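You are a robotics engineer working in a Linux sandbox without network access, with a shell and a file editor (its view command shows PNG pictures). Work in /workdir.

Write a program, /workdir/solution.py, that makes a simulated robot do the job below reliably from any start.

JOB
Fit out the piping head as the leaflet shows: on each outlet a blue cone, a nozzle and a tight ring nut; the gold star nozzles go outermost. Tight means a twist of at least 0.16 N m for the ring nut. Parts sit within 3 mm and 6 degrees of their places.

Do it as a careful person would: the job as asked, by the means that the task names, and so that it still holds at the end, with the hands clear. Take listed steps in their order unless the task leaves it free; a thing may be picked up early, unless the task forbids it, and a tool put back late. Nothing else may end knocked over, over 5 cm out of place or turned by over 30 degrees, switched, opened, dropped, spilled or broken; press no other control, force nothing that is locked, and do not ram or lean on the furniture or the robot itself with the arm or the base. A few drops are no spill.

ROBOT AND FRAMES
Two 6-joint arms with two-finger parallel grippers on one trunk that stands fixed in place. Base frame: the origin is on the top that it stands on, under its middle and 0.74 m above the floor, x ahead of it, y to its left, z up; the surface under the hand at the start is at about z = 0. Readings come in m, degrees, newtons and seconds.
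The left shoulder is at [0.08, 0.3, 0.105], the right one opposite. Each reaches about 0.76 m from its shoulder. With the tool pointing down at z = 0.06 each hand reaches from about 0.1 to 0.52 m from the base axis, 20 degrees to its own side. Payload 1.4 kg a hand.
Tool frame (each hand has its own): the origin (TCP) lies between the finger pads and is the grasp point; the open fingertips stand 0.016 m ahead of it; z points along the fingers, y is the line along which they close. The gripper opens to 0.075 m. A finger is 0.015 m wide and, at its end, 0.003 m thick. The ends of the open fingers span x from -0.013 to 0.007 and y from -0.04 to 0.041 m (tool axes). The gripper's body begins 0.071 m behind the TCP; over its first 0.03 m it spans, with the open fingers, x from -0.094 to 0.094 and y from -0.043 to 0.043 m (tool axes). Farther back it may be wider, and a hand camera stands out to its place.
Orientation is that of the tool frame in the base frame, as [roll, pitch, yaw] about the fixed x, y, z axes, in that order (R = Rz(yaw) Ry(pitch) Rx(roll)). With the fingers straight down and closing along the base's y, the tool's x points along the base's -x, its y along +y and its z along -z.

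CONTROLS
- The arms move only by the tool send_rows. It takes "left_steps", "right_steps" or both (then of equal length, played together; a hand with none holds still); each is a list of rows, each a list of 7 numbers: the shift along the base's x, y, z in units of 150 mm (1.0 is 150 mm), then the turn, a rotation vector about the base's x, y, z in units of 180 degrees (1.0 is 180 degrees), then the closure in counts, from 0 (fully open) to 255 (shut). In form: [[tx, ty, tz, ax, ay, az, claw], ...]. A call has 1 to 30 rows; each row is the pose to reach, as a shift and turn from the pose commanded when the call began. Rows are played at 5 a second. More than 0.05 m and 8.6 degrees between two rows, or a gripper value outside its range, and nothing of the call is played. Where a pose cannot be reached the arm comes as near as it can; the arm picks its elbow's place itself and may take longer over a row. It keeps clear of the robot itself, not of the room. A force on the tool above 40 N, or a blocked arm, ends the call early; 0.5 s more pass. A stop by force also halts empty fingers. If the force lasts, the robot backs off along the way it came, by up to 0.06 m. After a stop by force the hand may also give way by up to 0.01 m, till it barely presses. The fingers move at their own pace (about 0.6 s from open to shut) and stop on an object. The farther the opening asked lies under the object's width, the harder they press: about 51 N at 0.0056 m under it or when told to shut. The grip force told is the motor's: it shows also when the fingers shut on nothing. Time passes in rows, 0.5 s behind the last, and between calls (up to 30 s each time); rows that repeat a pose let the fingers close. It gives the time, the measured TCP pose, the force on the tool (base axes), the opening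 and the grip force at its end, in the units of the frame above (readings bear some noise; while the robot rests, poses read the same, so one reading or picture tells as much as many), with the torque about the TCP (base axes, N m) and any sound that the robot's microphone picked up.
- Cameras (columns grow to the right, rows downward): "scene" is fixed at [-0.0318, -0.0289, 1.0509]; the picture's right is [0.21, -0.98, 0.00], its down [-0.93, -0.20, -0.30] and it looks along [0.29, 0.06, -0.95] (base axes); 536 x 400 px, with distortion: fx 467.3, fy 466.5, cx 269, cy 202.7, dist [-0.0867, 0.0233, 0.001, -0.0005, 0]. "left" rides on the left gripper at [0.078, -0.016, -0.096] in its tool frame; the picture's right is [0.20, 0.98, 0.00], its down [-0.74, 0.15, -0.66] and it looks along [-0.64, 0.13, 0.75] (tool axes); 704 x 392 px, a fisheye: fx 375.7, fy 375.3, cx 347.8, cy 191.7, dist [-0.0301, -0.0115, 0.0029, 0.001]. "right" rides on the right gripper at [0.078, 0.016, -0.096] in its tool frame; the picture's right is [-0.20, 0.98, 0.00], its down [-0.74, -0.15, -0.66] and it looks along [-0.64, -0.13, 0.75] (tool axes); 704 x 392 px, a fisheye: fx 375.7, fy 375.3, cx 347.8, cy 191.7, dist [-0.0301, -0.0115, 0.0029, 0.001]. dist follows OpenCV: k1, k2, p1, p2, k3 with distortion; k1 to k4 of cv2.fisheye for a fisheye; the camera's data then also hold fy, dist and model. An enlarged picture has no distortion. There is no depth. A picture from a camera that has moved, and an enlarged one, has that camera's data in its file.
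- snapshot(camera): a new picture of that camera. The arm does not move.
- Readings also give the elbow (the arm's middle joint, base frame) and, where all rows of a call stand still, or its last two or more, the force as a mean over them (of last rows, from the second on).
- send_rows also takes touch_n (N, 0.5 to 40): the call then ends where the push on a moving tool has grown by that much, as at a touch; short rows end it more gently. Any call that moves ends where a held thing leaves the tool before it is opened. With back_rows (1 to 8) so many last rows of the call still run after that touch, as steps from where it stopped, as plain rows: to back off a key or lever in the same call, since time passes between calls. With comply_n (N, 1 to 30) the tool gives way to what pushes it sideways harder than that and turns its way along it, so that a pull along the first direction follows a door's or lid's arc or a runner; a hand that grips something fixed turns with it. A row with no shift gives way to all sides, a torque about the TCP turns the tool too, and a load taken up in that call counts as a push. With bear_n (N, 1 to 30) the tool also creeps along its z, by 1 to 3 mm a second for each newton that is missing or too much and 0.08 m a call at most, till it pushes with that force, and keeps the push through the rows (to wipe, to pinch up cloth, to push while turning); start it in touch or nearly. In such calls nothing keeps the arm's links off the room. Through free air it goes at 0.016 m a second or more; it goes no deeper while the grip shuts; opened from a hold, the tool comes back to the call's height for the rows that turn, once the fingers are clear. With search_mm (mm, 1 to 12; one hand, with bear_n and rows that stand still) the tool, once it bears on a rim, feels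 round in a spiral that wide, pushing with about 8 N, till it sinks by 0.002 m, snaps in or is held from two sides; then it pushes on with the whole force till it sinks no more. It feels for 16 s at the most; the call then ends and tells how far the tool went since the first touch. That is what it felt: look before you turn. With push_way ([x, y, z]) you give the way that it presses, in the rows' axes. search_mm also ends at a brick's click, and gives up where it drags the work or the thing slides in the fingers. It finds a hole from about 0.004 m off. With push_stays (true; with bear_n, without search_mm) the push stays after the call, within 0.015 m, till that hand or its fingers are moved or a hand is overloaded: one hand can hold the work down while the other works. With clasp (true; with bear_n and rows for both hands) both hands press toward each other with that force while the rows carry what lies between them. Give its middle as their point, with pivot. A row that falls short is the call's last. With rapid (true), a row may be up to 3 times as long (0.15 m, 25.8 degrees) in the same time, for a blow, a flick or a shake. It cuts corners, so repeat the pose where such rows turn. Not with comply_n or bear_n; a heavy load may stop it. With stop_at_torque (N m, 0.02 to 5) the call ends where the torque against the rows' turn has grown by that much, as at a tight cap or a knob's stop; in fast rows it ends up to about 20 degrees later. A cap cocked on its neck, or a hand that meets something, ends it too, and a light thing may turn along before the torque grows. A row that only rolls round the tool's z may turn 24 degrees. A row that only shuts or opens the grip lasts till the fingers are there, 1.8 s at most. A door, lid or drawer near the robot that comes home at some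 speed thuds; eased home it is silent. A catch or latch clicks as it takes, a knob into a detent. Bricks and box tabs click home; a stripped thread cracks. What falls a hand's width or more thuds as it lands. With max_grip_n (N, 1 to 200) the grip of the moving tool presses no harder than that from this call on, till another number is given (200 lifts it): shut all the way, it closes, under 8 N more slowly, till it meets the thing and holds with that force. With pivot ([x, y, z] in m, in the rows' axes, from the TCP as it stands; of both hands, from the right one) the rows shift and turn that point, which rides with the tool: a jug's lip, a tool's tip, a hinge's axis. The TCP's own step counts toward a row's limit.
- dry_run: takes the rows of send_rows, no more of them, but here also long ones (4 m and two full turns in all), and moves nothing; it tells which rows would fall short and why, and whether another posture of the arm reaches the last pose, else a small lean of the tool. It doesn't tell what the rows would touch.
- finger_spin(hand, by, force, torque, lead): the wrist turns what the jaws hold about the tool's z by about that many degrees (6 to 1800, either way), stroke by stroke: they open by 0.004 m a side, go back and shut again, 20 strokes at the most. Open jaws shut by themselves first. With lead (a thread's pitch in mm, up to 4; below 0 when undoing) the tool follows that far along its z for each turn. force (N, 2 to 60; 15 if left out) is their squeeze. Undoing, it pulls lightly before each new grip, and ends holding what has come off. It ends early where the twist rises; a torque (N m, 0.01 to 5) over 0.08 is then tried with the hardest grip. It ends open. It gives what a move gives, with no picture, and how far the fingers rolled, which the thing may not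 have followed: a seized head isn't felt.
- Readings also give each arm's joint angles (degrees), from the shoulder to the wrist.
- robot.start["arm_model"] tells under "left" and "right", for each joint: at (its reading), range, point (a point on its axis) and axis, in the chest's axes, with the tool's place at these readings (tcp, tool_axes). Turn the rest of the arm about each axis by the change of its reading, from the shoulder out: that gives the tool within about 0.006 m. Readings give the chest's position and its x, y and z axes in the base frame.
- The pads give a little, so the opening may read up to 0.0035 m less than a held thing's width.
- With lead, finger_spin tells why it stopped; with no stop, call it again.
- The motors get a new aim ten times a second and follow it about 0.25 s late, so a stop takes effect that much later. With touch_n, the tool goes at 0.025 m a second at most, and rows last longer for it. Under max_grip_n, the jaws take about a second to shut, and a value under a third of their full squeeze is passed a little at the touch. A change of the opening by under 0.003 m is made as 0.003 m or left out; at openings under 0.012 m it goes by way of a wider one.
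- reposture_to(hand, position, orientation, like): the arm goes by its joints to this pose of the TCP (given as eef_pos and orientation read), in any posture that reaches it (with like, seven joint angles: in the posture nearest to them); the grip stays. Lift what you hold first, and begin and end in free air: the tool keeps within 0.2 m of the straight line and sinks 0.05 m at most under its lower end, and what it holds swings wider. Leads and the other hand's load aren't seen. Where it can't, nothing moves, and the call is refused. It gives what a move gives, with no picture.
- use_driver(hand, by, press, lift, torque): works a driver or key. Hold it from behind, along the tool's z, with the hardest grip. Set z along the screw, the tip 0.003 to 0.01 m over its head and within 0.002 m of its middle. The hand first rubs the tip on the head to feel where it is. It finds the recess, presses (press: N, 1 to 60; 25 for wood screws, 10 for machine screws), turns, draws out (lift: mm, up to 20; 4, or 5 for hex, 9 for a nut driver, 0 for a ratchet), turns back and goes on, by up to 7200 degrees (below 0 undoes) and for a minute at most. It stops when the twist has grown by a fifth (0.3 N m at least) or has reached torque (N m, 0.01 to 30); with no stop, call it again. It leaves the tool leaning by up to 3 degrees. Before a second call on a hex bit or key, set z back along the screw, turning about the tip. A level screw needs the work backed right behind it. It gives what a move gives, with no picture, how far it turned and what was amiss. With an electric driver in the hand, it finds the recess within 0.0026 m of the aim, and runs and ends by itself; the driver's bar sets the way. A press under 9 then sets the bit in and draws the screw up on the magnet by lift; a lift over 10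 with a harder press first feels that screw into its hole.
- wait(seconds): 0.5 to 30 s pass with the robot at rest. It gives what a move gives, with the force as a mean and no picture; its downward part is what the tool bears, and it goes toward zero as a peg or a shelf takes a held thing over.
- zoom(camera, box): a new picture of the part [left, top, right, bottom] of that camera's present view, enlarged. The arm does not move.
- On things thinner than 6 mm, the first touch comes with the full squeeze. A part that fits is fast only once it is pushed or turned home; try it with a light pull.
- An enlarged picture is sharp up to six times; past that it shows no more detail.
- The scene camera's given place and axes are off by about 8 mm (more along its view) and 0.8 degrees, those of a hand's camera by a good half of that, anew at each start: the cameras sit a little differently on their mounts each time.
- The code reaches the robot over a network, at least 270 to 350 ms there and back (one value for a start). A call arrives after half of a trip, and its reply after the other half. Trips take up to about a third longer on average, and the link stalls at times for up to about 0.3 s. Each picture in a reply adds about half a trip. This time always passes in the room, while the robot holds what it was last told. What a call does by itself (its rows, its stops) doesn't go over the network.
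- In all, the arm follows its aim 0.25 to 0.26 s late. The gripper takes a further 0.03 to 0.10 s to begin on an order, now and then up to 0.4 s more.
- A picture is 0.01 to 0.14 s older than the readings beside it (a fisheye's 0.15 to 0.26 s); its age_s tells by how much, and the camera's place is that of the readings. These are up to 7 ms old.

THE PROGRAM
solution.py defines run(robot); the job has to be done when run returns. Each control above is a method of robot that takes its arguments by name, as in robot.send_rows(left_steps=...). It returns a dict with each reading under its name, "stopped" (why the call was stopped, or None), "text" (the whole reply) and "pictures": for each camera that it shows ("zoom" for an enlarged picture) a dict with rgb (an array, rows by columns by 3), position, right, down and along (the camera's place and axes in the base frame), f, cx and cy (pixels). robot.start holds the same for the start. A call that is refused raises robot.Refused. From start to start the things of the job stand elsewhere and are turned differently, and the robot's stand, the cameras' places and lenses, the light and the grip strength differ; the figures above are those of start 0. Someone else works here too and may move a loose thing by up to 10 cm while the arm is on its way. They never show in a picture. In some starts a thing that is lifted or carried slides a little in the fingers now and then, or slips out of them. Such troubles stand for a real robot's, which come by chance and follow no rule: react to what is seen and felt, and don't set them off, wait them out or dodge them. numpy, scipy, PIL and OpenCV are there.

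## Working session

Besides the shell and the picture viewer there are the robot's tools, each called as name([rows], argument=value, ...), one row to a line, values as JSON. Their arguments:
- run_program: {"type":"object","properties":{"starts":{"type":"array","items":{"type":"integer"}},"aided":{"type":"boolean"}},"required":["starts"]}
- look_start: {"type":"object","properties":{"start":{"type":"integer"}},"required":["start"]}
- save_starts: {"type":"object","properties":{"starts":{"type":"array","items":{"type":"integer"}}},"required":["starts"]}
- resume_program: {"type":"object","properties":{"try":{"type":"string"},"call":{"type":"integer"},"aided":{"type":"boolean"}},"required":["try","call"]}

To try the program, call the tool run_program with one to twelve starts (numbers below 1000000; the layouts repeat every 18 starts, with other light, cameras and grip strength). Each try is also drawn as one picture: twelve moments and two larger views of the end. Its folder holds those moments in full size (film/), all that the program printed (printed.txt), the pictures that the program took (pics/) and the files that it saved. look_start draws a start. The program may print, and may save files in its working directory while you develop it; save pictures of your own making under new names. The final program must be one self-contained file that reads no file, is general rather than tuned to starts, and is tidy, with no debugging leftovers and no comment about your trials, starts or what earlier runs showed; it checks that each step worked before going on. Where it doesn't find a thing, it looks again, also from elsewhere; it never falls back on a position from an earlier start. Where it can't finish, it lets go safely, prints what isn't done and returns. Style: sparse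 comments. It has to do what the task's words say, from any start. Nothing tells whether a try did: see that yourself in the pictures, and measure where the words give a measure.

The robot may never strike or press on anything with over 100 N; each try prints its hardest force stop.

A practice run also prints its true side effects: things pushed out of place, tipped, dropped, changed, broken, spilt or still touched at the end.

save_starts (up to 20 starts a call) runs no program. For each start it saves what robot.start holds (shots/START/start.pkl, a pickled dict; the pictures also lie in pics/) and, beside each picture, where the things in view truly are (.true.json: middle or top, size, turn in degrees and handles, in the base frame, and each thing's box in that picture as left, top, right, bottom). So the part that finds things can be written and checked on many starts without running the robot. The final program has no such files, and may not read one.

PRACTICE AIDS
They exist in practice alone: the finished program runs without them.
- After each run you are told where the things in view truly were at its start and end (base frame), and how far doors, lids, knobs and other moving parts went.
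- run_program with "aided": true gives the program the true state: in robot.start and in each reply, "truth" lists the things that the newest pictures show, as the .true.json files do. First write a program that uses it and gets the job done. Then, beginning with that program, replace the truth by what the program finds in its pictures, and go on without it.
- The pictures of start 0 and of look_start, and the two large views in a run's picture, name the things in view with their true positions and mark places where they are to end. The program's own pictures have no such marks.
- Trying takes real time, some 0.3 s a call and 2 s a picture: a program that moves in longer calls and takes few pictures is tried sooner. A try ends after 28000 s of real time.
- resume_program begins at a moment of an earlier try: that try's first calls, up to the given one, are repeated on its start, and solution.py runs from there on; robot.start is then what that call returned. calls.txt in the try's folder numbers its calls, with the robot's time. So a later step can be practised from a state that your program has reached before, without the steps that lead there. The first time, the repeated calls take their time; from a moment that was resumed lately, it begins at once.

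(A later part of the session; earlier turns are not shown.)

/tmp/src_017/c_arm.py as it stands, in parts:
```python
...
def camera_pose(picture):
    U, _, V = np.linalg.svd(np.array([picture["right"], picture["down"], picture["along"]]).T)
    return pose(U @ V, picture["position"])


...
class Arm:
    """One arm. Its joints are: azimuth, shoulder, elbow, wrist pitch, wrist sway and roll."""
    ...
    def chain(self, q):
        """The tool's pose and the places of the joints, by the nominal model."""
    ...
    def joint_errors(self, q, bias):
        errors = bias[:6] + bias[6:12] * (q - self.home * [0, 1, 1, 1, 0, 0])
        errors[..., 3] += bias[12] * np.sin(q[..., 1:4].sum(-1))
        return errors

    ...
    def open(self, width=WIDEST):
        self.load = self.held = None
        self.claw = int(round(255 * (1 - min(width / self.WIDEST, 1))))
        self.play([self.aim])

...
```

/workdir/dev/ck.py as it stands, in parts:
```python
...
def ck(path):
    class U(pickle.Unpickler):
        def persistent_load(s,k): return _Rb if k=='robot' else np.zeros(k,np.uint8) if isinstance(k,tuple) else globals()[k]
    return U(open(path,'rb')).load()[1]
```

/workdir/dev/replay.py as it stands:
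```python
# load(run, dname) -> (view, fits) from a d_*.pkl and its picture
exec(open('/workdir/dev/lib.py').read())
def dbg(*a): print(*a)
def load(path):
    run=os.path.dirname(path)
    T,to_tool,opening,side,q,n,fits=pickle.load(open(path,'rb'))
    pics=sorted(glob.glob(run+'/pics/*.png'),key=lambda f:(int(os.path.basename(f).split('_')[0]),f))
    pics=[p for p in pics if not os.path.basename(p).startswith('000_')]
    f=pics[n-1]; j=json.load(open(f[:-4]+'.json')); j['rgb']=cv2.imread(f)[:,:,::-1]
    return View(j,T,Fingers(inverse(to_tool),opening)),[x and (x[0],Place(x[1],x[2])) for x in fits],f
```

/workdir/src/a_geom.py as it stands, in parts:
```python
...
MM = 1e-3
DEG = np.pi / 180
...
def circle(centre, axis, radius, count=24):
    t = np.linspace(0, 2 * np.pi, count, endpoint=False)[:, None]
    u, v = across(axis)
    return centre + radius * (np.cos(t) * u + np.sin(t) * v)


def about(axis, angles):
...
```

```bash
cd /workdir && cat dev/ck.py; cat dev/plan.py | head -60; python3 - <<'E'
import pickle,numpy as np
np.set_printoptions(precision=1,suppress=True,linewidth=200)
for run,(a,b) in (('016_start33',(263,284)),('017_start51',(256,279))):
    rec=pickle.load(open(f'runs/{run}/rec.pkl','rb'))
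    for r in rec:
        if a<=r[0]<=b: print(r[0],r[1],np.degrees(r[3]),np.degrees(r[2]-r[3]),r[4],r[5])
E
```

```text
# F = ck('runs/X/ck_NNNN.pkl')
exec(open('/workdir/dev/replay.py').read())
import io
class _Rb:
    def dry_run(**k): return {'text':''}
def ck(path):
    class U(pickle.Unpickler):
        def persistent_load(s,k): return _Rb if k=='robot' else np.zeros(k,np.uint8) if isinstance(k,tuple) else globals()[k]
    return U(open(path,'rb')).load()[1]
# offline planner check on the true layouts
exec(open('dev/lib.py').read())
LOG=[]
def dbg(*a): LOG.append(a)
def build(s):
    class Rb:
        start=pickle.load(open(f'shots/{s}/start.pkl','rb'))
        def dry_run(**k): return {'text':''}
    F=Fitter(Rb); F.scout.make_room=id; W=F.world; rng=np.random.default_rng(s)
    for t in truth(s):
        c=np.array(t['centre']); yaw=t['yaw']*DEG; tilt=t['tilt']*DEG
        if t['name'] in NAMES:
            k=NAMES[t['name']]; ax=about(2,rng.uniform(0,6.3))@about(1,tilt)@UP; W.things.append(Thing(k,Place(c-SHAPES[k].middle*ax,ax)))
        elif t['name']=='nozzle board': W.board=pose(about(2,yaw+np.pi/2),np.r_[c[:2],0])
        elif t['name']=='piping head':
            R=about(2,yaw)@about(0,tilt); W.head=pose(R,c+R[:,2]*.024)
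            W.outlets=[Outlet(n) for n in NOZZLES]
            for i,o in enumerate(W.outlets): o.place=Place(carry(W.head,np.array([(i-1.5)*.07,0,0])),R[:,2])
    return F
if __name__=='__main__':
  for s in map(int,sys.argv[1:]):
    F=build(s);W=F.world;out=[];t0=time.time()
    for stage in range(3):
        for _ in range(14):
            O=[o for o in W.outlets if o.filled==stage]
            if not any(W.loose(o.next) for o in O): break
            part,o=F.planner.next_pair(O)
            try: arm,T,held,rel=F.planner.grasp(part,o)
            except Setback as e: out.append(f'FAIL {part.kind}{np.round(part.middle,3)}');W.things.remove(part);o.filled+=1;continue
            p=[l for l in LOG if l[0]=='plan'][-1]
            if rel is None: W.things.remove(part);arm.load,arm.held=part,held;F.planner.approach(arm,o,part.kind,held);arm.load=None;o.filled+=1;out.append(f'{part.kind[0]}{arm.side[0].upper()}{p[3]:.0f}({p[5]:.1f}+{p[7]:.1f})')
            else:
                pl=held.moved(rel);tl=round(angle(pl.axis,UP)/DEG);rest=RELEASES[part.kind][tl];ax=about(2,np.arctan2(pl.axis[1],pl.axis[0]))@about(1,rest*DEG)@UP;sh=SHAPES[part.kind]
                part.place=Place(np.r_[pl.at(sh.middle)[:2],BOARD_TOP+sh.rest_height(rest*DEG)]-sh.middle*ax,ax);out.append(f'[{part.kind[0]}{arm.side[0].upper()}{p[3]:.0f}({p[5]:.1f}+{p[9]:.1f})>{tl}]')
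    print(s,' '.join(out),f'{time.time()-t0:.0f}s',flush=True)
264 right [ 95.9 -11.  121.   76.2  26.1 -79.7] [ 0.3  0.8  0.9  0.3  0.3 -0.3] [-0.8, -0.3, 1.0] [0.05, -0.04, -0.07]
265 right [ 95.6 -10.4 121.9  76.5  26.2 -80.6] [ 0.5  0.2 -0.1  0.   0.2  0.5] [-0.9, -0.2, -0.5] [-0.01, 0.0, 0.01]
266 right [ 95.6 -10.4 121.9  76.5  26.2 -80.6] [ 0.2  0.1 -0.   0.   0.1  0.2] [-0.5, -0.7, 0.0] [0.0, -0.03, -0.01]
269 right [ 95.6  -8.5 123.5  73.7  26.2 -79.6] [ 0.   0.8  1.2 -1.8 -0.   1.2] [-0.7, -1.0, 2.3] [-0.08, -0.04, 0.03]
270 right [ 96.1  -7.5 125.7  70.5  26.8 -78.9] [ 0.6  1.1  1.1 -2.1  1.4  1.2] [1.3, -0.8, 2.0] [-0.15, 0.05, 0.06]
271 right [ 96.   -7.5 125.6  70.6  26.7 -78.9] [ 0.5  0.3  0.4 -2.4  0.5  0.3] [-0.1, 0.6, 1.2] [-0.12, 0.01, -0.03]
272 right [ 96.   -7.5 125.6  70.6  26.6 -78.9] [ 0.5  0.1  0.1 -2.8  0.3  0.1] [-0.5, 0.3, 1.1] [-0.23, 0.03, -0.05]
274 right [ 96.2  -7.7 126.8  67.7  26.7 -78.8] [ 0.8  2.4  1.3 -2.9 -0.  -0.1] [1.5, -3.7, 5.3] [-0.15, -0.05, -0.04]
275 right [ 96.2  -7.4 126.7  67.8  26.8 -78.5] [ 0.8  3.   0.5 -1.  -0.1  1. ] [2.1, -6.7, 4.0] [-0.09, -0.01, 0.04]
276 right [ 96.3  -7.2 126.7  67.7  26.7 -78.4] [ 1.1  3.1  1.4 -2.9  0.   0.5] [2.3, -4.5, 6.0] [-0.21, 0.0, -0.04]
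277 right [ 96.4  -6.4 127.8  65.7  26.8 -78.4] [ 1.2  3.7  1.5 -3.  -0.1  0.2] [2.9, -4.4, 5.3] [-0.17, -0.05, -0.02]
278 right [ 96.4  -6.5 127.9  65.5  26.8 -78.4] [ 1.2  3.8  1.4 -2.9 -0.1  0.2] [4.0, -5.2, 5.6] [-0.14, -0.05, -0.06]
279 right [ 96.4  -6.4 127.9  65.5  26.8 -78.5] [ 1.2  3.8  1.4 -2.9 -0.1  0.2] [4.2, -5.9, 6.3] [-0.13, -0.05, 0.01]
280 right [ 96.4  -6.5 128.1  65.   26.8 -78.5] [ 1.2  3.8  1.2 -2.3 -0.1  0.2] [2.9, -5.3, 5.9] [-0.08, -0.02, -0.05]
281 right [ 96.1  -9.8 125.6  69.3  26.5 -78.8] [ 0.7 -0.4 -0.7  1.4  0.2  0.3] [0.9, 0.1, -3.5] [0.07, 0.01, -0.05]
282 right [ 96.3  -9.8 123.3  73.7  26.7 -78.6] [ 0.7 -0.1 -0.8  1.1 -0.1  1.1] [2.3, -0.7, -3.2] [0.07, 0.01, 0.07]
283 right [ 96.4 -12.3 121.2  77.   26.6 -78.7] [ 0.6 -0.8 -0.6  1.   0.1  0.5] [1.3, 1.1, -2.6] [0.06, 0.01, 0.02]
256 right [ 24.6 -34.4 104.2  81.9 -15.2 -24. ] [ 0.6 -0.7 -0.9  1.   1.1 -1.4] [0.8, -0.7, -3.4] [0.09, -0.06, 0.01]
257 right [ 96.  -10.5 121.   77.5  24.7 -79.4] [ 0.3  1.2  0.6 -1.3  1.9  1.1] [1.4, -1.2, 2.5] [-0.15, 0.07, 0.08]
258 right [ 96.   -9.2 121.6  76.7  26.3 -78.2] [ 0.3 -0.1  0.  -0.5  0.3 -0.2] [1.4, -0.2, 0.7] [-0.03, 0.03, -0.02]
259 right [ 96.2  -9.2 121.6  76.7  26.3 -78.2] [-0.1 -0.   0.  -0.2  0.1 -0.1] [0.8, -0.4, 0.9] [0.0, 0.04, -0.01]
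262 right [ 95.8  -9.3 122.8  73.4  26.3 -79.7] [ 1.1  2.2  1.8 -2.   0.  -1. ] [4.1, -2.4, 5.1] [-0.1, 0.01, -0.06]
263 right [ 95.9  -8.7 122.7  74.9  26.6 -78.8] [ 1.5  2.8  0.6  1.  -0.4  0.9] [7.4, -3.5, 2.7] [0.01, 0.0, 0.03]
264 right [ 95.9  -8.7 123.2  73.8  26.4 -78.6] [ 1.6  3.   1.7 -2.7  0.1  0.1] [5.5, -2.1, 5.1] [-0.21, -0.03, -0.03]
265 right [ 95.8  -8.4 123.3  73.6  26.4 -78.5] [ 1.6  2.9  1.8 -2.8  0.1 -0.4] [5.9, -4.0, 5.7] [-0.14, 0.03, 0.03]
266 right [ 96.2  -7.6 124.8  71.7  26.5 -79. ] [ 1.2  3.1  1.6 -2.8 -0.  -1.4] [5.7, -3.6, 7.5] [-0.17, -0.04, -0.05]
267 right [ 96.2  -7.7 124.9  71.5  26.5 -79.1] [ 1.1  3.2  1.5 -2.5 -0.1 -1.2] [5.7, -3.8, 6.2] [-0.15, -0.03, -0.07]
269 right [ 97.2  -6.2 127.5  67.8  26.4 -79.6] [ 0.3  3.3  1.1 -2.8  0.1 -1.4] [2.9, -4.5, 5.8] [-0.14, -0.06, -0.05]
270 right [ 97.2  -6.3 127.6  67.7  26.4 -79.8] [ 0.2  3.2  1.  -2.7  0.1 -1.2] [3.3, -4.5, 6.0] [-0.15, 0.0, -0.05]
271 right [ 97.2  -6.2 127.6  67.7  26.4 -79.8] [ 0.2  3.2  1.  -2.6  0.1 -1.2] [2.2, -4.4, 6.1] [-0.11, 0.01, -0.07]
272 right [ 97.2  -6.3 127.7  67.6  26.4 -79.9] [ 0.2  3.3  0.9 -2.6  0.  -1.2] [3.0, -5.0, 5.9] [-0.13, 0.07, -0.04]
273 right [ 97.2  -6.3 127.7  67.5  26.4 -79.9] [ 0.2  3.3  0.9 -2.5  0.  -1.2] [2.8, -5.0, 5.8] [-0.15, -0.02, -0.03]
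274 right [ 97.1  -6.2 127.6  67.5  26.4 -79.9] [ 0.3  3.2  1.  -2.6  0.1 -1.1] [2.8, -3.8, 5.8] [-0.1, -0.02, -0.03]
275 right [ 97.2  -6.1 127.6  67.5  26.5 -80.2] [ 0.3  3.2  0.9 -2.5  0.1 -0.8] [3.6, -4.5, 7.1] [-0.1, 0.14, -0.02]
276 right [ 96.9  -8.4 124.6  72.9  26.3 -80.6] [ 0.4 -0.6 -0.8  0.5  0.2  0.2] [0.2, 0.1, -3.2] [0.06, 0.05, 0.01]
277 right [ 97.2  -9.6 122.4  76.1  26.3 -79.8] [ 0.3 -0.8 -0.7  0.8  0.   0.9] [1.4, 0.8, -2.9] [0.05, 0.02, 0.07]
278 right [ 96.7 -10.7 120.6  79.1  26.3 -81.2] [-0.5 -0.9 -1.   1.3 -0.  -0.8] [-1.6, -0.3, -3.6] [0.1, 0.02, -0.06]
```

```bash
cd /workdir && cat > /tmp/t1.py <<'E'
exec(open('/workdir/dev/ck.py').read())
np.set_printoptions(precision=1,suppress=True,linewidth=200)
for run,c,(a,b) in (('016_start33','ck_0262',(263,284)),('017_start51','ck_0248',(256,279))):
    F=ck(f'runs/{run}/{c}.pkl'); arm=F.arms[1]
    print(arm.links/MM, arm.base/MM, arm.bias[:6]/DEG)
    rec=pickle.load(open(f'runs/{run}/rec.pkl','rb'))
    for r in rec:
        if a<=r[0]<=b:
            q=r[3]; T,J=arm.chain(q); T2,J2=arm.chain(q+arm.joint_errors(q,arm.bias)); Ta,Ja=arm.chain(r[2])
            print(r[0],'read',J[1:].ravel()/MM,'true',J2[2]/MM,'aim',Ja[2]/MM)
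E
python3 /tmp/t1.py; cat shots/15/pics/*scene*.json | head -30
```

```text
[ 20.  264.1 252.2  74.1] [  60.  -300.   105.1] [ 0.2 -0.4  0.3 -3.7 -1.7 -0.4]
264 read [  63.1 -330.4  364.3   38.9  -94.5  278.4   39.7 -102.3  204.7] true [ 39.3 -97.2 280.2] aim [ 37.8 -93.5 272. ]
265 read [  62.7 -327.3  364.9   39.8  -93.8  272.2   40.8 -104.2  198.9] true [ 40.2 -96.4 274. ] aim [ 37.8 -93.5 272. ]
266 read [  62.7 -327.3  364.9   39.8  -93.8  272.2   40.8 -104.2  198.9] true [ 40.2 -96.4 274. ] aim [ 39.  -93.7 272.1]
269 read [  61.9 -319.1  366.2   39.5  -91.6  259.6   40.6 -102.8  186.4] true [ 39.9 -94.  261.5] aim [ 39.4 -91.9 252.3]
270 read [  61.5 -314.6  366.9   38.1  -93.4  247.8   39.3 -104.6  174.6] true [ 38.5 -95.7 249.6] aim [ 35.9 -93.4 240.3]
271 read [  61.5 -314.5  366.9   38.2  -93.2  248.    39.4 -104.4  174.8] true [ 38.6 -95.5 249.8] aim [ 36.4 -93.5 245.5]
272 read [  61.5 -314.4  366.9   38.2  -93.2  248.    39.3 -104.3  174.8] true [ 38.5 -95.4 249.8] aim [ 36.4 -93.5 247.3]
274 read [  61.6 -315.1  366.8   37.8  -96.1  244.    38.8 -104.8  170.5] true [ 38.2 -98.3 245.9] aim [ 34.7 -94.  231.3]
275 read [  61.5 -314.   366.9   37.8  -95.3  243.5   38.8 -104.5  170. ] true [ 38.2 -97.5 245.3] aim [ 34.4 -89.7 231.7]
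276 read [  61.4 -313.1  367.1   37.5  -94.8  243.    38.5 -104.   169.5] true [ 37.9 -97.  244.8] aim [ 33.3 -91.4 227.5]
277 read [  61.  -309.4  367.5   37.2  -95.4  236.1   38.2 -104.5  162.6] true [ 37.5 -97.5 237.9] aim [ 32.3 -91.7 218.4]
278 read [  61.1 -309.7  367.5   37.   -95.8  235.9   38.  -104.8  162.4] true [ 37.4 -97.9 237.7] aim [ 32.3 -91.7 218.4]
279 read [  61.1 -309.6  367.5   37.   -95.7  235.9   38.  -104.7  162.4] true [ 37.4 -97.8 237.7] aim [ 32.3 -91.7 218.4]
280 read [  61.1 -309.9  367.4   37.2  -96.3  235.5   38.1 -104.6  161.9] true [ 37.5 -98.4 237.3] aim [ 32.3 -91.7 218.4]
281 read [  62.6 -324.7  365.3   38.6  -98.9  255.4   39.3 -105.5  181.7] true [  39.  -101.3  257.2] aim [ 36.2 -98.9 259.6]
282 read [  62.7 -324.8  365.3   37.5  -94.9  264.6   38.5 -104.2  191.1] true [ 37.9 -97.4 266.5] aim [ 34.9 -94.1 268.2]
283 read [  64.1 -335.9  363.1   37.3  -98.9  281.1   38.2 -106.6  207.4] true [  37.8 -101.6  282.9] aim [  35.3 -100.7  285.9]
[ 20.  264.1 252.2  74. ] [  60.  -299.9  105. ] [ 0.1 -0.3  1.  -3.6 -1.7 -0.6]
256 read [ -57.2 -353.7  323.   157.9 -255.   410.1  189.8 -240.4  344.9] true [ 154.3 -256.5  409.6] aim [ 152.9 -256.1  414.7]
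257 read [  62.9 -327.7  364.7   38.3  -92.9  276.    39.4 -103.2  202.8] true [ 38.2 -95.2 277.2] aim [ 37.  -90.4 269.7]
258 read [  62.3 -322.   365.7   38.   -90.   269.6   39.2 -101.6  196.6] true [ 37.9 -92.2 270.9] aim [ 37.  -90.4 269.7]
259 read [  62.4 -322.   365.6   37.3  -90.1  269.7   38.6 -101.7  196.7] true [ 37.2 -92.3 271. ] aim [ 37.6 -90.2 269.7]
262 read [  62.3 -322.6  365.5   38.9  -92.5  265.1   39.8 -101.3  191.6] true [ 38.8 -94.6 266.4] aim [ 34.6 -90.5 250.5]
263 read [  62.1 -319.7  366.    38.2  -90.6  263.2   39.4 -102.   190.1] true [ 38.1 -92.7 264.5] aim [ 31.9 -84.9 251.1]
264 read [  62.  -319.5  366.    38.6  -91.3  261.2   39.7 -102.   188. ] true [ 38.5 -93.4 262.5] aim [ 32.4 -87.8 244.5]
265 read [  61.9 -318.4  366.2   38.6  -90.9  259.9   39.8 -101.8  186.8] true [ 38.5 -92.9 261.3] aim [ 32.4 -87.9 243.3]
266 read [  61.6 -314.7  366.7   37.3  -91.6  251.5   38.5 -103.   178.4] true [ 37.2 -93.6 252.9] aim [ 32.6 -88.1 234.8]
267 read [  61.7 -315.   366.7   37.3  -92.1  251.2   38.5 -103.3  178.1] true [ 37.2 -94.1 252.6] aim [ 32.6 -88.1 234.8]
269 read [  61.1 -308.4  367.5   34.1  -94.7  236.4   35.6 -106.3  163.3] true [ 34.  -96.4 237.8] aim [ 32.5 -90.6 221.3]
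270 read [  61.1 -308.6  367.5   34.1  -94.9  236.3   35.5 -106.4  163.2] true [ 34.  -96.6 237.7] aim [ 32.6 -90.4 221.9]
271 read [  61.1 -308.4  367.5   34.1  -94.8  236.2   35.5 -106.3  163.1] true [ 34.  -96.5 237.6] aim [ 32.6 -90.4 221.9]
272 read [  61.1 -308.8  367.5   34.1  -95.2  236.1   35.5 -106.6  163. ] true [ 34.  -97.  237.6] aim [ 32.7 -90.3 221.9]
273 read [  61.1 -308.7  367.5   34.1  -95.1  236.    35.5 -106.5  162.9] true [ 34.  -96.9 237.5] aim [ 32.7 -90.3 221.9]
274 read [  61.  -308.3  367.5   34.3  -94.7  236.    35.7 -106.1  162.9] true [ 34.2 -96.4 237.5] aim [ 32.7 -90.3 221.9]
275 read [  61.  -308.1  367.5   34.2  -94.7  235.8   35.7 -106.1  162.7] true [ 34.1 -96.4 237.2] aim [ 32.7 -90.3 221.9]
276 read [  62.2 -318.4  366.2   35.2  -93.7  254.7   36.6 -105.4  181.7] true [ 35.1 -95.7 256.1] aim [ 33.8 -93.9 259.9]
277 read [  63.  -323.5  365.4   33.8  -93.   267.3   35.3 -104.5  194.2] true [ 33.7 -95.2 268.6] aim [ 33.  -94.2 272.7]
278 read [  63.4 -328.6  364.5   35.8  -93.   278.6   37.1 -104.5  205.6] true [ 35.7 -95.4 279.8] aim [ 37.6 -94.2 285.6]
{"position": [-0.1629, 0.5, 0.7697], "right": [-0.7569, -0.6536, 0.0], "down": [-0.4412, 0.511, -0.7377], "along": [0.4821, -0.5583, -0.6751], "f": 494.5, "cx": 269.0, "cy": 202.7, "fy": 493.7, "dist": [-0.0867, 0.0233, 0.001, -0.0005, 0], "model": "radial", "age_s": 0.076}{"time_s": 0.0, "things": [{"name": "piping head", "centre": [0.26, -0.02, 0.036], "size": [0.33, 0.084, 0.048], "yaw": -90.0, "tilt": 0, "foot_top_z": [0.012, 0.06], "box": [216, 193, 349, 311]}, {"name": "star nozzle", "centre": [0.481, -0.135, 0.035], "size": [0.03, 0.03, 0.045], "yaw": -54.0, "tilt": 0, "foot_top_z": [0.012, 0.057], "box": [240, 161, 252, 180]}, {"name": "blue cone", "centre": [0.144, 0.034, 0.013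], "size": [0.03, 0.03, 0.029], "yaw": -142.0, "tilt": 110, "foot_top_z": [-0.008, 0.035], "box": [307, 287, 325, 303]}, {"name": "plain nozzle", "centre": [0.475, -0.073, 0.035], "size": [0.03, 0.03, 0.045], "yaw": 8.0, "tilt": 0, "foot_top_z": [0.012, 0.057], "box": [223, 175, 236, 195]}, {"name": "blue cone", "centre": [0.262, -0.263, 0.027], "size": [0.03, 0.03, 0.029], "yaw": -123.0, "tilt": 0, "foot_top_z": [0.012, 0.041], "box": [347, 176, 360, 191]}, {"name": "plain nozzle", "centre": [0.414, -0.174, 0.035], "size": [0.03, 0.03, 0.045], "yaw": 74.0, "tilt": 0, "foot_top_z": [0.012, 0.057], "box": [272, 163, 284, 185]}, {"name": "blue cone", "centre": [0.138, -0.106, 0.013], "size": [0.03, 0.03, 0.029], "yaw": -154.0, "tilt": 110, "foot_top_z": [-0.008, 0.035], "box": [353, 245, 369, 262]}, {"name": "star nozzle", "centre": [0.387, 0.073, 0.035], "size": [0.03, 0.03, 0.045], "yaw": -55.0, "tilt": 0, "foot_top_z": [0.012, 0.057], "box": [208, 231, 218, 251]}, {"name": "ring nut", "centre": [0.371, 0.317, 0.021], "size": [0.044, 0.044, 0.018], "yaw": -177.0, "tilt": 0, "foot_top_z": [0.012, 0.03], "box": [105, 310, 132, 336]}, {"name": "ring nut", "centre": [0.454, 0.015, 0.021], "size": [0.044, 0.044, 0.018], "yaw": 17.0, "tilt": 0, "foot_top_z": [0.012, 0.03], "box": [200, 203, 219, 222]}, {"name": "ring nut", "centre": [0.351, -0.174, 0.021], "size": [0.044, 0.044, 0.018], "yaw": 147.0, "tilt": 0, "foot_top_z": [0.012, 0.03], "box": [290, 180, 308, 198]}, {"name": "ring nut", "centre": [0.406, -0.327, 0.021], "size": [0.044, 0.044, 0.018], "yaw": -86.0, "tilt": 0, "foot_top_z": [0.012, 0.03], "box": [311, 141, 329, 157]}, {"name": "nozzle board", "centre": [0.335, -0.02, 0.011], "size": [0.78, 0.3, 0.022], "yaw": -90.0, "tilt": 0, "foot_top_z": [0.0, 0.023], "box":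 [61, 127, 412, 410]}, {"name": "piping head leaflet", "centre": [0.62, -0.04, 0.133], "size": [0.42, 0.193, 0.265], "yaw": -91.0, "tilt": 0, "foot_top_z": [0.0, 0.265], "box": [57, 39, 265, 223]}]}
```

View /workdir/runs/017_start51/film.png

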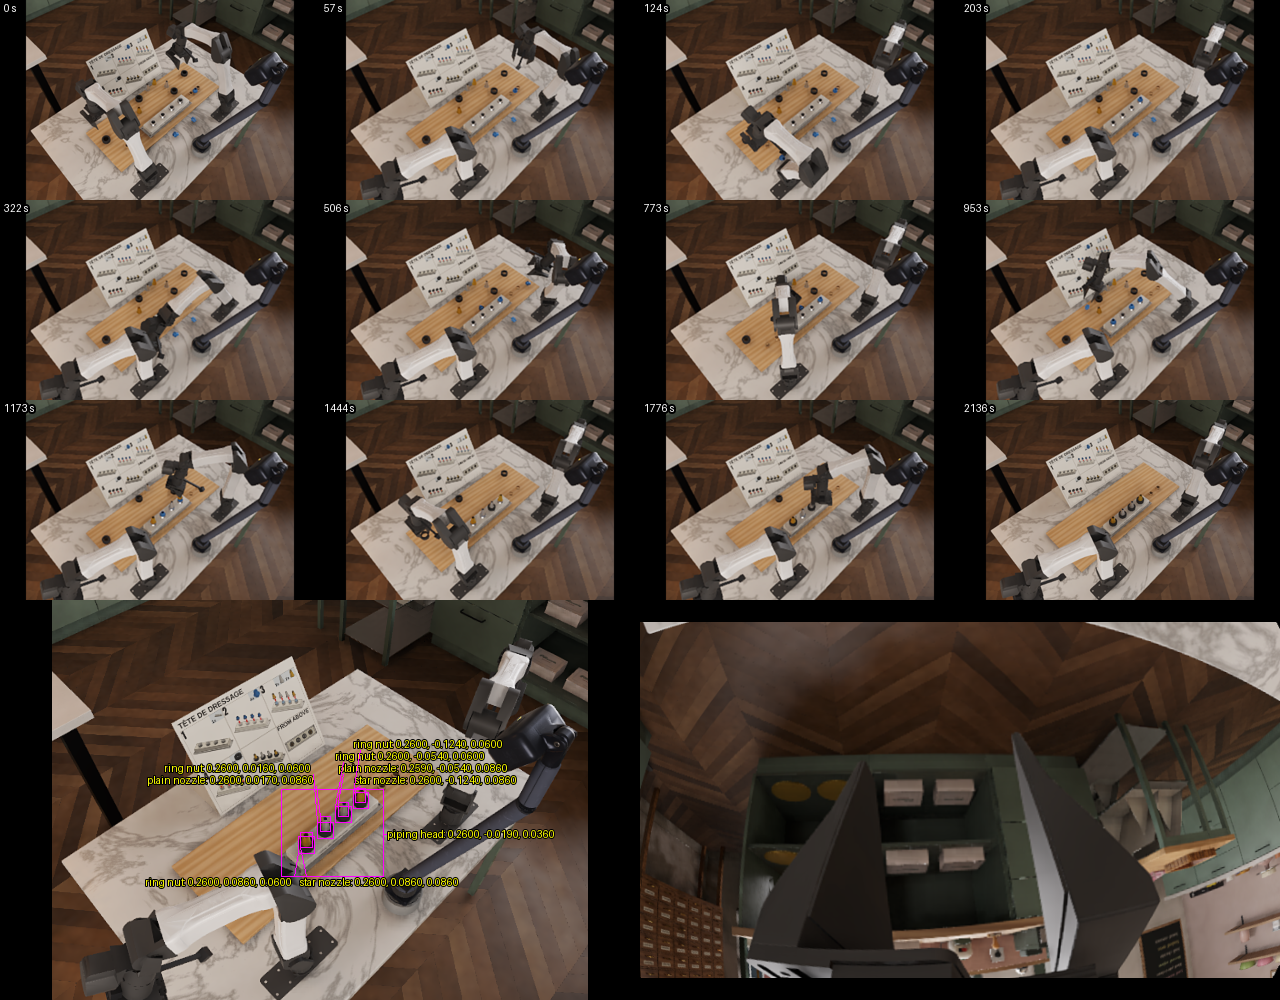

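```bash
cd /workdir && ls runs/017_start51/film | head -20; cat > /tmp/t2.py <<'E'
exec(open('/workdir/dev/lib.py').read())
import json
ims=[]
for s in (15,3,8,12):
    class Rb: start=pickle.load(open(f'shots/{s}/start.pkl','rb'))
    p=Rb.start['pictures']['scene']; print(s,p['position'])
    T=camera_pose(p); K=np.array([[p['f'],0,p['cx']],[0,p['fy'],p['cy']],[0,0,1]])
    im=cv2.resize(np.asarray(p['rgb'])[:,:,::-1].copy(),None,fx=3,fy=3,interpolation=cv2.INTER_CUBIC)
    def pr(P): 
        X=(np.atleast_2d(P)-T[:3,3])@T[:3,:3]
        return cv2.projectPoints(X,np.zeros(3),np.zeros(3),K,np.array(p['dist'],float))[0][:,0]*3+1, X[:,2]
    for side in ('left','right'):
        arm=Arm(Rb,side); q=arm.q; TT,J=arm.chain(q)
        R=about(2,q[0])@about(1,q[1:4].sum())
        for c,r in ((J[2],.03),(J[3],.03),(J[3]-.055*R[:,0],.03)):
            u,z=pr(c); cv2.circle(im,tuple(u[0].astype(int).tolist()),int(3*p['f']*r/z[0]),(0,255,0),1)
        u=pr(J[3])[0][0]
        ims.append(cv2.getRectSubPix(im,(400,400),tuple(u.tolist())))
cv2.imwrite('/tmp/w.png',np.vstack([np.hstack(ims[:4]),np.hstack(ims[4:])]))
E
python3 /tmp/t2.py
```

```text
00_0s.png
01_57s.png
02_124s.png
03_203s.png
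04_322s.png
05_506s.png
06_773s.png
07_953s.png
08_1173s.png
09_1444s.png
10_1776s.png
11_2136s.png
15 [-0.16  0.5   0.77]
3 [-0.1  -0.52  0.84]
8 [-0.05 -0.11  1.01]
12 [-0.33  0.56  1.13]
```

View /tmp/w.png

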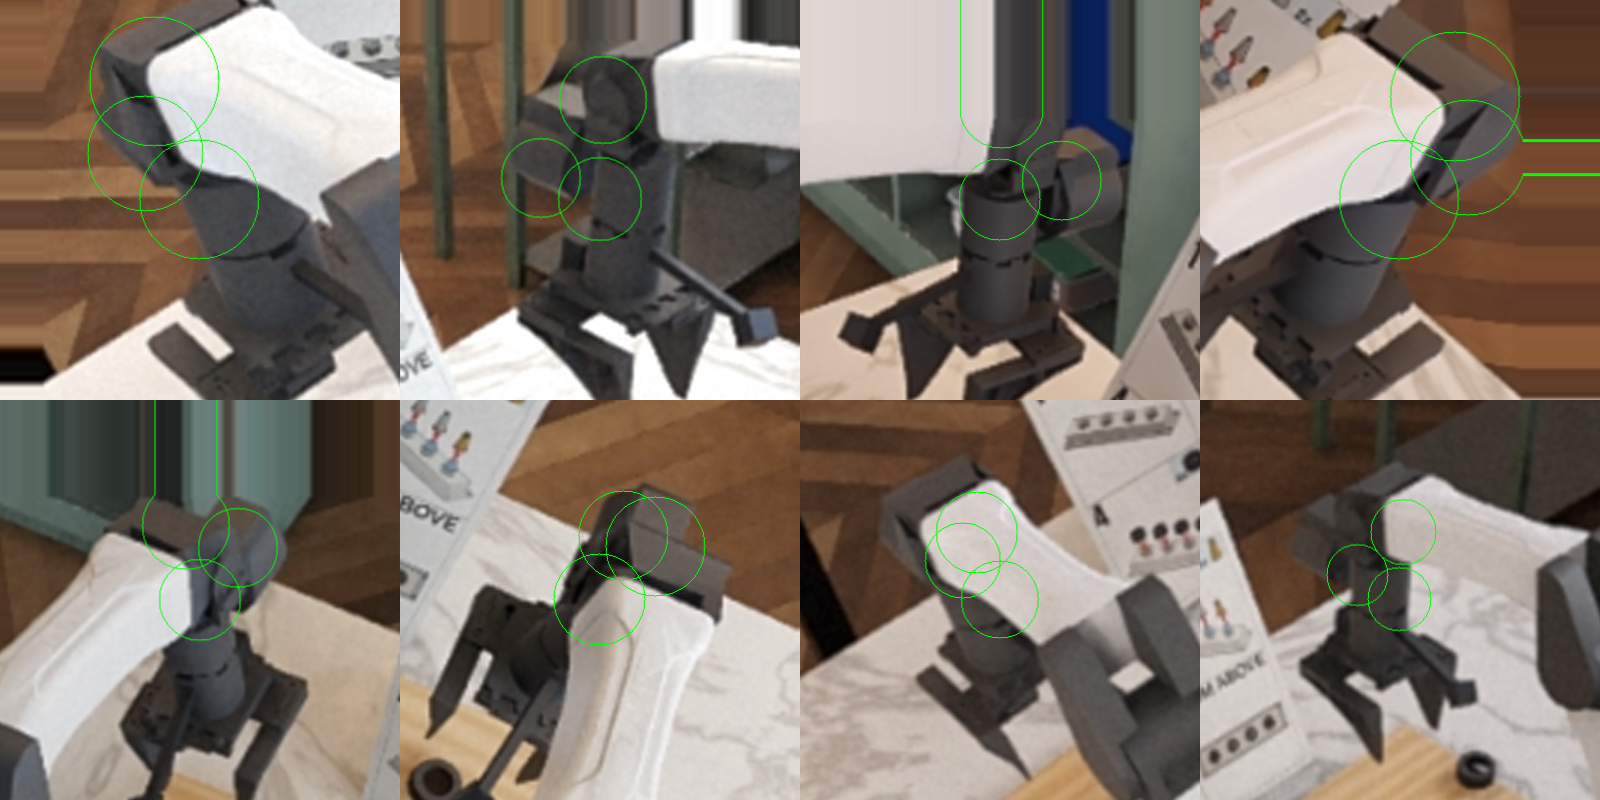

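```bash
cd /workdir; grep -n "STEP nut" runs/017_start53/log.txt; awk '/STEP nut/{n++} n>=4' runs/017_start53/log.txt | grep -v servo | cut -c1-230 | head -90
```

```text
360:[465 796s] STEP nut [324.5  27.   20.7] 0.0 to 0
367:[475 821s] STEP nut [272.6  49.1  20.2] 0.85 to 0
421:[577 997s] STEP nut [339.3 294.   20.9] 0.0 to 1
533:[782 1337s] STEP nut [ 459.3 -130.5   21.1] 0.0 to 2
632:[993 1651s] STEP nut [ 403.8 -359.6   21.2] 0.0 to 3
[782 1337s] STEP nut [ 459.3 -130.5   21.1] 0.0 to 2
[782 1337s] plan right lean -12.0 pick 1.23 mount 7.52 detour inf [ 11.7  36.8  65.5  75.9 -14.   91.2]
[782 1337s]   route 3 0.39 [11.7 50. ]
[784 1348s]   route 1 0.31 [50.  28.8]
[785 1348s]   route 1 0.31 [50.  28.8]
[790 1357s]   see nut 0.64 1.0 [ 457.7 -132.    19.4] [-1.6 -1.6 -1.7] [-0.2 -0.2 57.3]
[795 1364s]   see nut 0.6 1.0 [ 458.2 -133.6   20.1] [-0.1 -2.5 -1. ] [-0.   0.3 57.3]
[806 1379s]   grip 0.59 0.94 change [ 1.2  0.6 -1. ] 0.48 w 42.5
[806 1379s]   route 1 0.2 [43.7  5.2]
[807 1379s]   route 1 0.2 [43.7  5.2]
[810 1388s]   grip 0.6 0.94 change [ 0. -0.  0.] 0.15 w 42.5
[810 1388s]   under 0.78 0.53 [ 1.3 -0.2  0.5]
[810 1388s]   outlet plain 0.64 1.0 [ 168.8 -237.3   56.4] [-3.3 -0.5 -1.5] [-14.1   0.1  55.5]
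[817 1396s]   grip 0.49 0.94 change [ 0. -0. -0.] 0.05 w 42.5
[822 1405s]   pressed [0.1 0.  0. ] 0.33
[824 1407s]   stroke 27.0 26.25 False [-0.06, -0.08, 0.09]
[828 1411s]   nut 0.61 0.73 [ 169.3 -236.8   53.7] [-0.6  0.4  0.2] [-13.4   0.2  55.7]
[831 1415s]   !! None ["right hand out of reach, approached as far as the arm can: row 1 (row 1: the arm would meet the robot's body; short by 0.005 m and 2.0 degrees)"]
[834 1422s]   stroke 70.5 95.84 False [-0.15, -0.07, 0.07]
[838 1426s]   nut 0.59 0.73 [ 169.1 -237.3   53.5] [-0.1 -0.5 -0.2] [-13.4   0.5  55.7]
[843 1437s]   stroke 69.0 164.19 False [-0.04, -0.16, 0.1]
[847 1440s]   nut 0.61 0.72 [ 169.7 -237.7   52.9] [ 0.5 -0.4 -0.6] [-13.4   0.5  55.7]
[852 1449s]   stroke 69.0 231.87 False [0.02, -0.12, 0.1]
[856 1453s]   nut 0.61 0.73 [ 169.8 -237.5   52.7] [ 0.2  0.2 -0.2] [-13.4   0.5  55.7]
[861 1463s]   stroke 70.5 301.6 False [-0.12, -0.11, 0.03]
[865 1467s]   nut 0.64 0.73 [ 169.5 -237.3   52.4] [-0.3  0.1 -0.3] [-13.3   0.4  55.7]
[870 1475s]   stroke 69.0 369.43 False [-0.04, -0.06, 0.07]
[874 1479s]   nut 0.61 0.72 [ 169.4 -237.    51.9] [-0.1  0.4 -0.5] [-13.2   0.3  55.7]
[878 1488s]   stroke 72.0 440.09 False [0.03, -0.25, 0.14]
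[881 1492s]   !! None ["right hand out of reach, approached as far as the arm can: row 7 (row 7: the arm would meet the robot's body; short by 0.001 m and 3.0 degrees)"]
[882 1492s]   nut 0.61 0.73 [ 169.7 -237.5   51.6] [ 0.3 -0.5 -0.3] [-13.4   0.4  55.7]
[887 1501s]   stroke 69.0 507.73 False [0.0, -0.11, 0.11]
[891 1505s]   nut 0.61 0.73 [ 169.8 -237.4   51.1] [ 0.1  0.  -0.5] [-13.3   0.4  55.7]
[896 1515s]   stroke 69.0 575.53 False [-0.06, -0.13, 0.11]
[900 1519s]   nut 0.62 0.73 [ 170.2 -237.5   50.8] [ 0.4 -0.  -0.3] [-13.3   0.4  55.7]
[905 1528s]   stroke 69.0 642.81 False [0.1, -0.19, 0.1]
[909 1532s]   nut 0.63 0.73 [ 170.  -237.3   50.5] [-0.2  0.2 -0.3] [-13.2   0.3  55.8]
[914 1541s]   stroke 70.5 711.55 False [0.13, -0.23, 0.1]
[918 1545s]   nut 0.62 0.73 [ 170.2 -237.7   50.3] [ 0.2 -0.4 -0.2] [-13.1   0.2  55.8]
[924 1555s]   stroke 69.0 778.03 False [0.19, -0.31, 0.18]
[928 1559s]   nut 0.62 0.73 [ 170.  -237.6   49.7] [-0.3  0.1 -0.6] [-13.2   0.4  55.8]
[933 1568s]   stroke 67.5 843.98 False [-0.05, -0.04, 0.1]
[937 1572s]   nut 0.59 0.73 [ 170.2 -237.2   49.2] [ 0.3  0.4 -0.5] [-13.3   0.3  55.7]
[943 1582s]   stroke 67.5 910.2 False [-0.03, -0.11, 0.11]
[947 1586s]   nut 0.6 0.73 [ 170.3 -237.6   49. ] [ 0.  -0.4 -0.2] [-13.2   0.3  55.8]
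[952 1595s]   stroke 67.5 976.33 False [-0.01, 0.04, 0.11]
[956 1598s]   nut 0.6 0.73 [ 170.2 -237.5   48.8] [-0.   0.1 -0.2] [-13.    0.2  55.8]
[961 1608s]   stroke 69.0 1044.43 False [0.05, -0.16, 0.14]
[965 1612s]   nut 0.61 0.72 [ 170.  -237.    48.1] [-0.2  0.5 -0.8] [-12.9   0.1  55.8]
[967 1614s]   !! None ["right hand out of reach, approached as far as the arm can: row 1 (row 1: the arm would meet the robot's body; short by 0.003 m and 0.0 degrees)"]
[968 1616s]   !! None ["right hand out of reach, approached as far as the arm can: row 1 (row 1: the arm would meet the robot's body; short by 0.005 m and 0.0 degrees)"]
[971 1621s]   !! stopped in row 8 (right hand): the torque grew by the amount asked; the commanded pose is now the measured one ['stopped in row 8 (right hand): the torque grew by the amount asked; the commanded pose is now the me
[971 1621s]   stroke 70.5 1086.94 True [0.11, 0.04, -0.05]
[976 1628s]   nut 0.61 0.73 [ 170.1 -237.1   48. ] [ 0.1 -0.2 -0.1] [-13.2   0.3  55.8]
[979 1633s]   twist 0.35 2.15 0.2
[980 1635s]   twist 0.34 2.34 0.79
[981 1636s]   twist 0.35 2.49 1.42
[982 1638s]   twist 0.26 2.36 2.35
[983 1639s]   twist 0.2 1.85 3.64
[984 1641s]   twist 0.31 1.83 4.44
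[985 1642s]   twist 0.43 2.5 4.56
[986 1644s]   twist 0.56 3.05 4.79
[993 1651s] STEP nut [ 403.8 -359.6   21.2] 0.0 to 3
[993 1651s] plan right lean -12.0 pick 1.08 mount 10.95 detour inf [-23.   27.1  80.9  75.5 -13.1  66.2]
[993 1651s]   route 3 0.1 [19.3 28.8]
[994 1651s]   route 3 0.1 [19.3 28.8]
[999 1661s]   see nut 0.65 1.0 [ 402.7 -360.1   20.7] [-1.1 -0.5 -0.5] [-0.   0.1 57.3]
[1002 1665s]   see nut 0.63 1.0 [ 404.1 -358.5   20.5] [ 0.7  1.2 -0.7] [-0.3  0.4 57.3]
[1009 1675s]   grip 0.59 0.95 change [ 0.3 -0.1 -0.2] 0.22 w 43.1
[1009 1675s]   route 3 0.2 [38.4  5.2]
[1010 1675s]   route 3 0.2 [38.4  5.2]
[1013 1683s]   grip 0.57 0.95 change [-0.1 -0.1  0.1] 0.17 w 43.1
[1013 1683s]   under 0.73 0.44 [ 1.2 -0.1  0.4]
[1013 1683s]   outlet star 0.62 0.87 [ 167.8 -308.    56.6] [-1.6 -1.  -2.2] [-14.2   0.3  55.5]
[1021 1693s]   grip 0.5 0.95 change [ 0.3  0.1 -0.1] 0.73 w 43.1
[1028 1704s]   pressed [0.3 1.1 0.1] 0.28
[1029 1704s] dry (22, 0.0, 0.06981317007977318) .0 m and 4.0 degrees; no clear posture reaches the last pose from here; it does with the tool turned by [-5.0, 14.0, 2.0] degrees about the base axes)
[1030 1706s]   !! None ["right hand out of reach, approached as far as the arm can: row 4 (row 4: the arm would meet the robot's body; short by 0.001 m and 8.0 degrees)"]
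[1030 1706s] SETBACK the right arm stopped: it fell short of its aim
[1038 1717s]   route 1 0.34 [ 6.  25.8]
[1039 1717s]   route 1 0.34 [ 6.  25.8]
[1042 1722s]   nut 0.69 0.84 [ 168.7 -307.1   53. ] [-1.3  0.1  0.6] [-13.4  -0.3  55.7]
[1052 1733s]   nut 0.62 0.72 [ 169.2 -308.4   53.3] [ 0.5 -1.2  0.3] [-13.3  -0.   55.7]
[1057 1742s]   !! None ["right hand out of reach, approached as far as the arm can: row 6 (row 6: the arm would meet the robot's body; short by 0.0 m and 8.0 degrees)"]
[1057 1742s] SETBACK the right arm stopped: it fell short of its aim
[1065 1753s]   route 1 0.32 [ 6.9 25.8]
[1066 1753s]   route 1 0.32 [ 6.9 25.8]
[1069 1758s]   nut 0.7 0.84 [ 168.8 -307.4   52.9] [-1.2 -0.2  0.5] [-13.4  -0.3  55.7]
[1079 1769s]   nut 0.62 0.72 [ 169.  -308.3   53.1] [ 0.1 -0.9  0.2] [-13.3  -0.1  55.7]
[1084 1777s]   !! None ["right hand out of reach, approached as far as the arm can: row 6 (row 6: the arm would meet the robot's body; short by 0.0 m and 8.0 degrees)"]
```

```bash
cd /workdir && awk '/STEP cone \[1[01]/{n++} n>=1' runs/017_start22/log.txt | cut -c1-230 | head -60; tail -5 runs/017_start22/log.txt | cut -c1-200
```

```text
[214 359s] STEP cone [112.5 356.1  17.2] 107.61 to 1
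[214 359s] plan left lean -114.0 pick 2.69 mount inf detour 9.2 [ 42.  -14.  129.9  80.9   8.6  48.9]
[214 359s]   route 3 0.18 [27.3  9.2]
[215 359s] dry (20, 0.014, 0.0) 14 m and 0.0 degrees; no clear posture reaches the last pose from here; it does with the tool turned by [-15.0, 2.0, 1.0] degrees about the base axes)
[215 359s] plan left lean -96.0 pick 6.49 mount inf detour 7.52 [ 64.8 -12.4 130.1  85.1  21.3  74.1]
[215 359s]   route 3 0.1 [27.3 13.8]
[216 359s] dry (16, 0.017, 0.0) 7 m and 0.0 degrees; no clear posture reaches the last pose from here; it does with the tool turned by [-9.0, 10.0, -7.0] degrees about the base axes)
[216 359s] plan left lean -132.0 pick 1.89 mount inf detour 13.4 [ 24.8  -2.3 126.8  80.5  -2.9  27.7]
[216 359s]   route 3 0.2 [27.3  9.4]
[217 359s] dry (18, 0.013, 0.0) 13 m and 0.0 degrees; no clear posture reaches the last pose from here; it does with the tool turned by [-14.0, 1.0, 6.0] degrees about the base axes)
[217 359s] plan left lean -108.0 pick 7.5 mount inf detour 8.04 [ 52.4  -8.4 127.9  84.1  15.1  63.5]
[217 359s]   route 3 0.13 [27.3 17.1]
[218 359s]   route 3 0.13 [27.3 17.1]
[223 376s]   see cone 0.65 1.0 [113.4 355.1  18.8] [ 1.  -1.   1.6] [-54.2   0.2 -18.7]
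[224 379s]   servo [8.9 1.8] [-0.9 -1.3 -0.6] [-0.7 -0.   0.3 -0.1 -0.3 -0.3] [0.6 1.  1.1 1.8 1.2 1.4 0.7 0.9 1.3 1.8 1.3 1.2]
[225 381s]   servo [7.7 1.3] [ 0.5 -1.1  0.2] [ 0.1  0.3 -0.   0.1  0.4 -0.1] [0.6 1.  1.1 1.8 1.2 1.2 0.7 0.9 1.3 1.8 1.2 1.2]
[226 381s]   see cone 0.74 1.0 [113.7 354.8  18.1] [ 0.6 -0.4 -0.6] [-54.2   0.1 -18.7]
[227 383s]   servo [7.  1.2] [ 0.5 -1.  -0.6] [-0.2  0.4  0.  -0.1  0.2 -0.3] [0.5 1.  1.1 1.7 1.2 1.  0.7 0.9 1.2 1.8 1.2 1.2]
[228 384s]   !! None ["left hand out of reach, approached as far as the arm can: row 1 (row 1: the arm would meet the robot's body; short by 0.003 m and 0.0 degrees)"]
[229 385s]   !! None ["left hand out of reach, approached as far as the arm can: row 1 (row 1: the arm would meet the robot's body; short by 0.005 m and 0.0 degrees)"]
[230 386s]   !! None ["left hand out of reach, approached as far as the arm can: row 1 (row 1: the arm would meet the robot's body; short by 0.011 m and 1.0 degrees)"]
[231 387s]   !! None ["left hand out of reach, approached as far as the arm can: row 1 (row 1: the arm would meet the robot's body; short by 0.013 m and 1.0 degrees)"]
[231 387s]   servo [6.2 6.4 5.9 5.8] [1.6 3.4 6.1] [ 0.4  0.3 -1.7  1.6 -0.1  0.2] [1.1 1.  1.1 3.  1.2 1.9 0.7 0.9 2.8 1.8 1.2 1.2]
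[233 392s]   !! stopped in row 2 (left hand): the held thing left the tool; the commanded pose is now the measured one ['stopped in row 2 (left hand): the held thing left the tool; the commanded pose is now the measured one']
[233 392s] SETBACK the left arm stopped: stopped in row 2 (left hand): the held thing left the tool; the commanded pose is now the measured one
[236 397s]   route 3 0.12 [20.9 50. ]
[239 404s]   route 1 1.27 [50. 50.]
[242 411s]   new cone [106.2 360.7  15.5] [-0.9 -0.2 -0.4] 0.52
[242 411s] STEP cone [106.2 360.7  15.5] 112.52 to 1
[242 411s] plan left lean -108.0 pick 5.51 mount inf detour 8.04 [ 65.1 -12.1 129.9  83.4  18.3  66. ]
[242 411s]   route 1 0.2 [50.   2.8]
[243 411s] dry (15, 0.021, 0.017453292519943295) m and 1.0 degrees; no clear posture reaches the last pose from here; it does with the tool turned by [-21.0, 17.0, -12.0] degrees about the base axes)
[243 411s] plan left lean -114.0 pick 6.42 mount inf detour 9.2 [ 54.2 -18.5 131.9  80.1  11.6  50.2]
[243 411s]   route 1 0.12 [50. -3.]
[244 411s] dry (13, 0.007, 0.06981317007977318) 7 m and 4.0 degrees; no clear posture reaches the last pose from here; it does with the tool turned by [-11.0, 9.0, -3.0] degrees about the base axes)
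[244 411s] plan left lean -132.0 pick 3.81 mount inf detour 13.4 [ 35.7  -7.2 128.5  79.2  -0.8  27.6]
[244 411s]   route 3 0.2 [50.   2.3]
[245 411s] dry (18, 0.004, 0.0) 4 m and 0.0 degrees; no clear posture reaches the last pose from here; it does with the tool turned by [-14.0, -2.0, 5.0] degrees about the base axes)
[245 411s] plan left lean -114.0 pick 8.27 mount inf detour 9.2 [ 59.2  -9.4 128.6  83.   15.2  61. ]
[245 411s]   route 1 0.15 [50.   4.2]
[246 411s] dry (15, 0.016, 0.0) 16 m and 0.0 degrees; no clear posture reaches the last pose from here; it does with the tool turned by [-15.0, 0.0, 0.0] degrees about the base axes)
[246 411s] plan left lean -138.0 pick 5.24 mount inf detour 13.54 [ 33.2  -0.6 126.2  80.3  -2.4  25.1]
[246 411s]   route 3 0.2 [50.   4.7]
[247 411s] dry (19, 0.022, 0.0) 2 m and 0.0 degrees; no clear posture reaches the last pose from here; it does with the tool turned by [-14.0, -1.0, 6.0] degrees about the base axes)
[247 411s] plan left lean -144.0 pick 6.6 mount inf detour 13.72 [ 31.1   5.9 123.9  81.6  -3.8  23. ]
[247 411s]   route 3 0.19 [50.   6.5]
[248 411s] dry (19, 0.015, 0.0) 5 m and 0.0 degrees; no clear posture reaches the last pose from here; it does with the tool turned by [-13.0, -1.0, 8.0] degrees about the base axes)
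[248 411s] plan left lean -132.0 pick 7.49 mount inf detour 13.4 [ 44.3   2.1 124.2  83.8   7.1  49.4]
[248 411s]   route 1 0.05 [50.   7.9]
[249 411s]   route 1 0.05 [50.   7.9]
[254 435s]   see cone 0.69 1.0 [109.  360.   18.9] [ 2.7 -0.8  3.4] [-52.9  -9.8 -19.6]
[255 438s]   !! None ["left hand out of reach, approached as far as the arm can: row 1 (row 1: the arm would meet the robot's body; short by 0.015 m and 3.0 degrees)"]
[256 439s]   !! None ["left hand out of reach, approached as far as the arm can: row 1 (row 1: the arm would meet the robot's body; short by 0.017 m and 4.0 degrees)"]
[256 439s]   servo [8.7 8.7] [-1.   5.5  8.8] [ 4.3 -1.3 -1.8  2.4  0.9  2.6] [1.1 1.  1.1 3.  2.1 2.1 0.7 1.9 2.8 1.8 1.2 1.2]
[257 440s]   !! None ["left hand out of reach, approached as far as the arm can: row 1 (row 1: the arm would meet the robot's body; short by 0.021 m and 3.0 degrees)"]
[258 441s]   !! None ["left hand out of reach, approached as far as the arm can: row 1 (row 1: the arm would meet the robot's body; short by 0.022 m and 3.0 degrees)"]
[259 442s]   !! None ["left hand out of reach, approached as far as the arm can: row 1 (row 1: the arm would meet the robot's body; short by 0.023 m and 4.0 degrees)"]
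[260 443s]   !! None ["left hand out of reach, approached as far as the arm can: row 1 (row 1: the arm would meet the robot's body; short by 0.023 m and 4.0 degrees)"]
[260 443s]   servo [17.5 17.5 17.5 17.4] [-3.  11.7 17.6] [ 5.9 -1.8 -3.6  4.8  0.   4. ] [1.1 1.  1.1 3.  2.1 2.1 0.7 2.9 2.8 1.8 1.2 1.2]
[261 443s]   see cone 0.68 1.0 [109.1 359.9  18.8] [ 0.1 -0.   0.2] [-52.9  -9.8 -19.6]
[303 499s]   servo [10.6] [  0.   -6.4 -12.1] [-1.2  0.2  2.9 -3.4  0.5 -1.1] [0.6 0.7 2.8 2.3 2.5 1.2 1.1 2.6 1.7 3.  1.2 2.1]
[304 500s]   !! None ["left hand out of reach, approached as far as the arm can: row 1 (row 1: the arm would meet the robot's body; short by 0.015 m and 1.0 degrees)"]
[304 500s] SETBACK the left arm stopped: it fell short of its aim
[305 502s]   route 1 0.31 [-2.9 50. ]
[306 505s] real 599.07 cpu 58.37 pics 54
```

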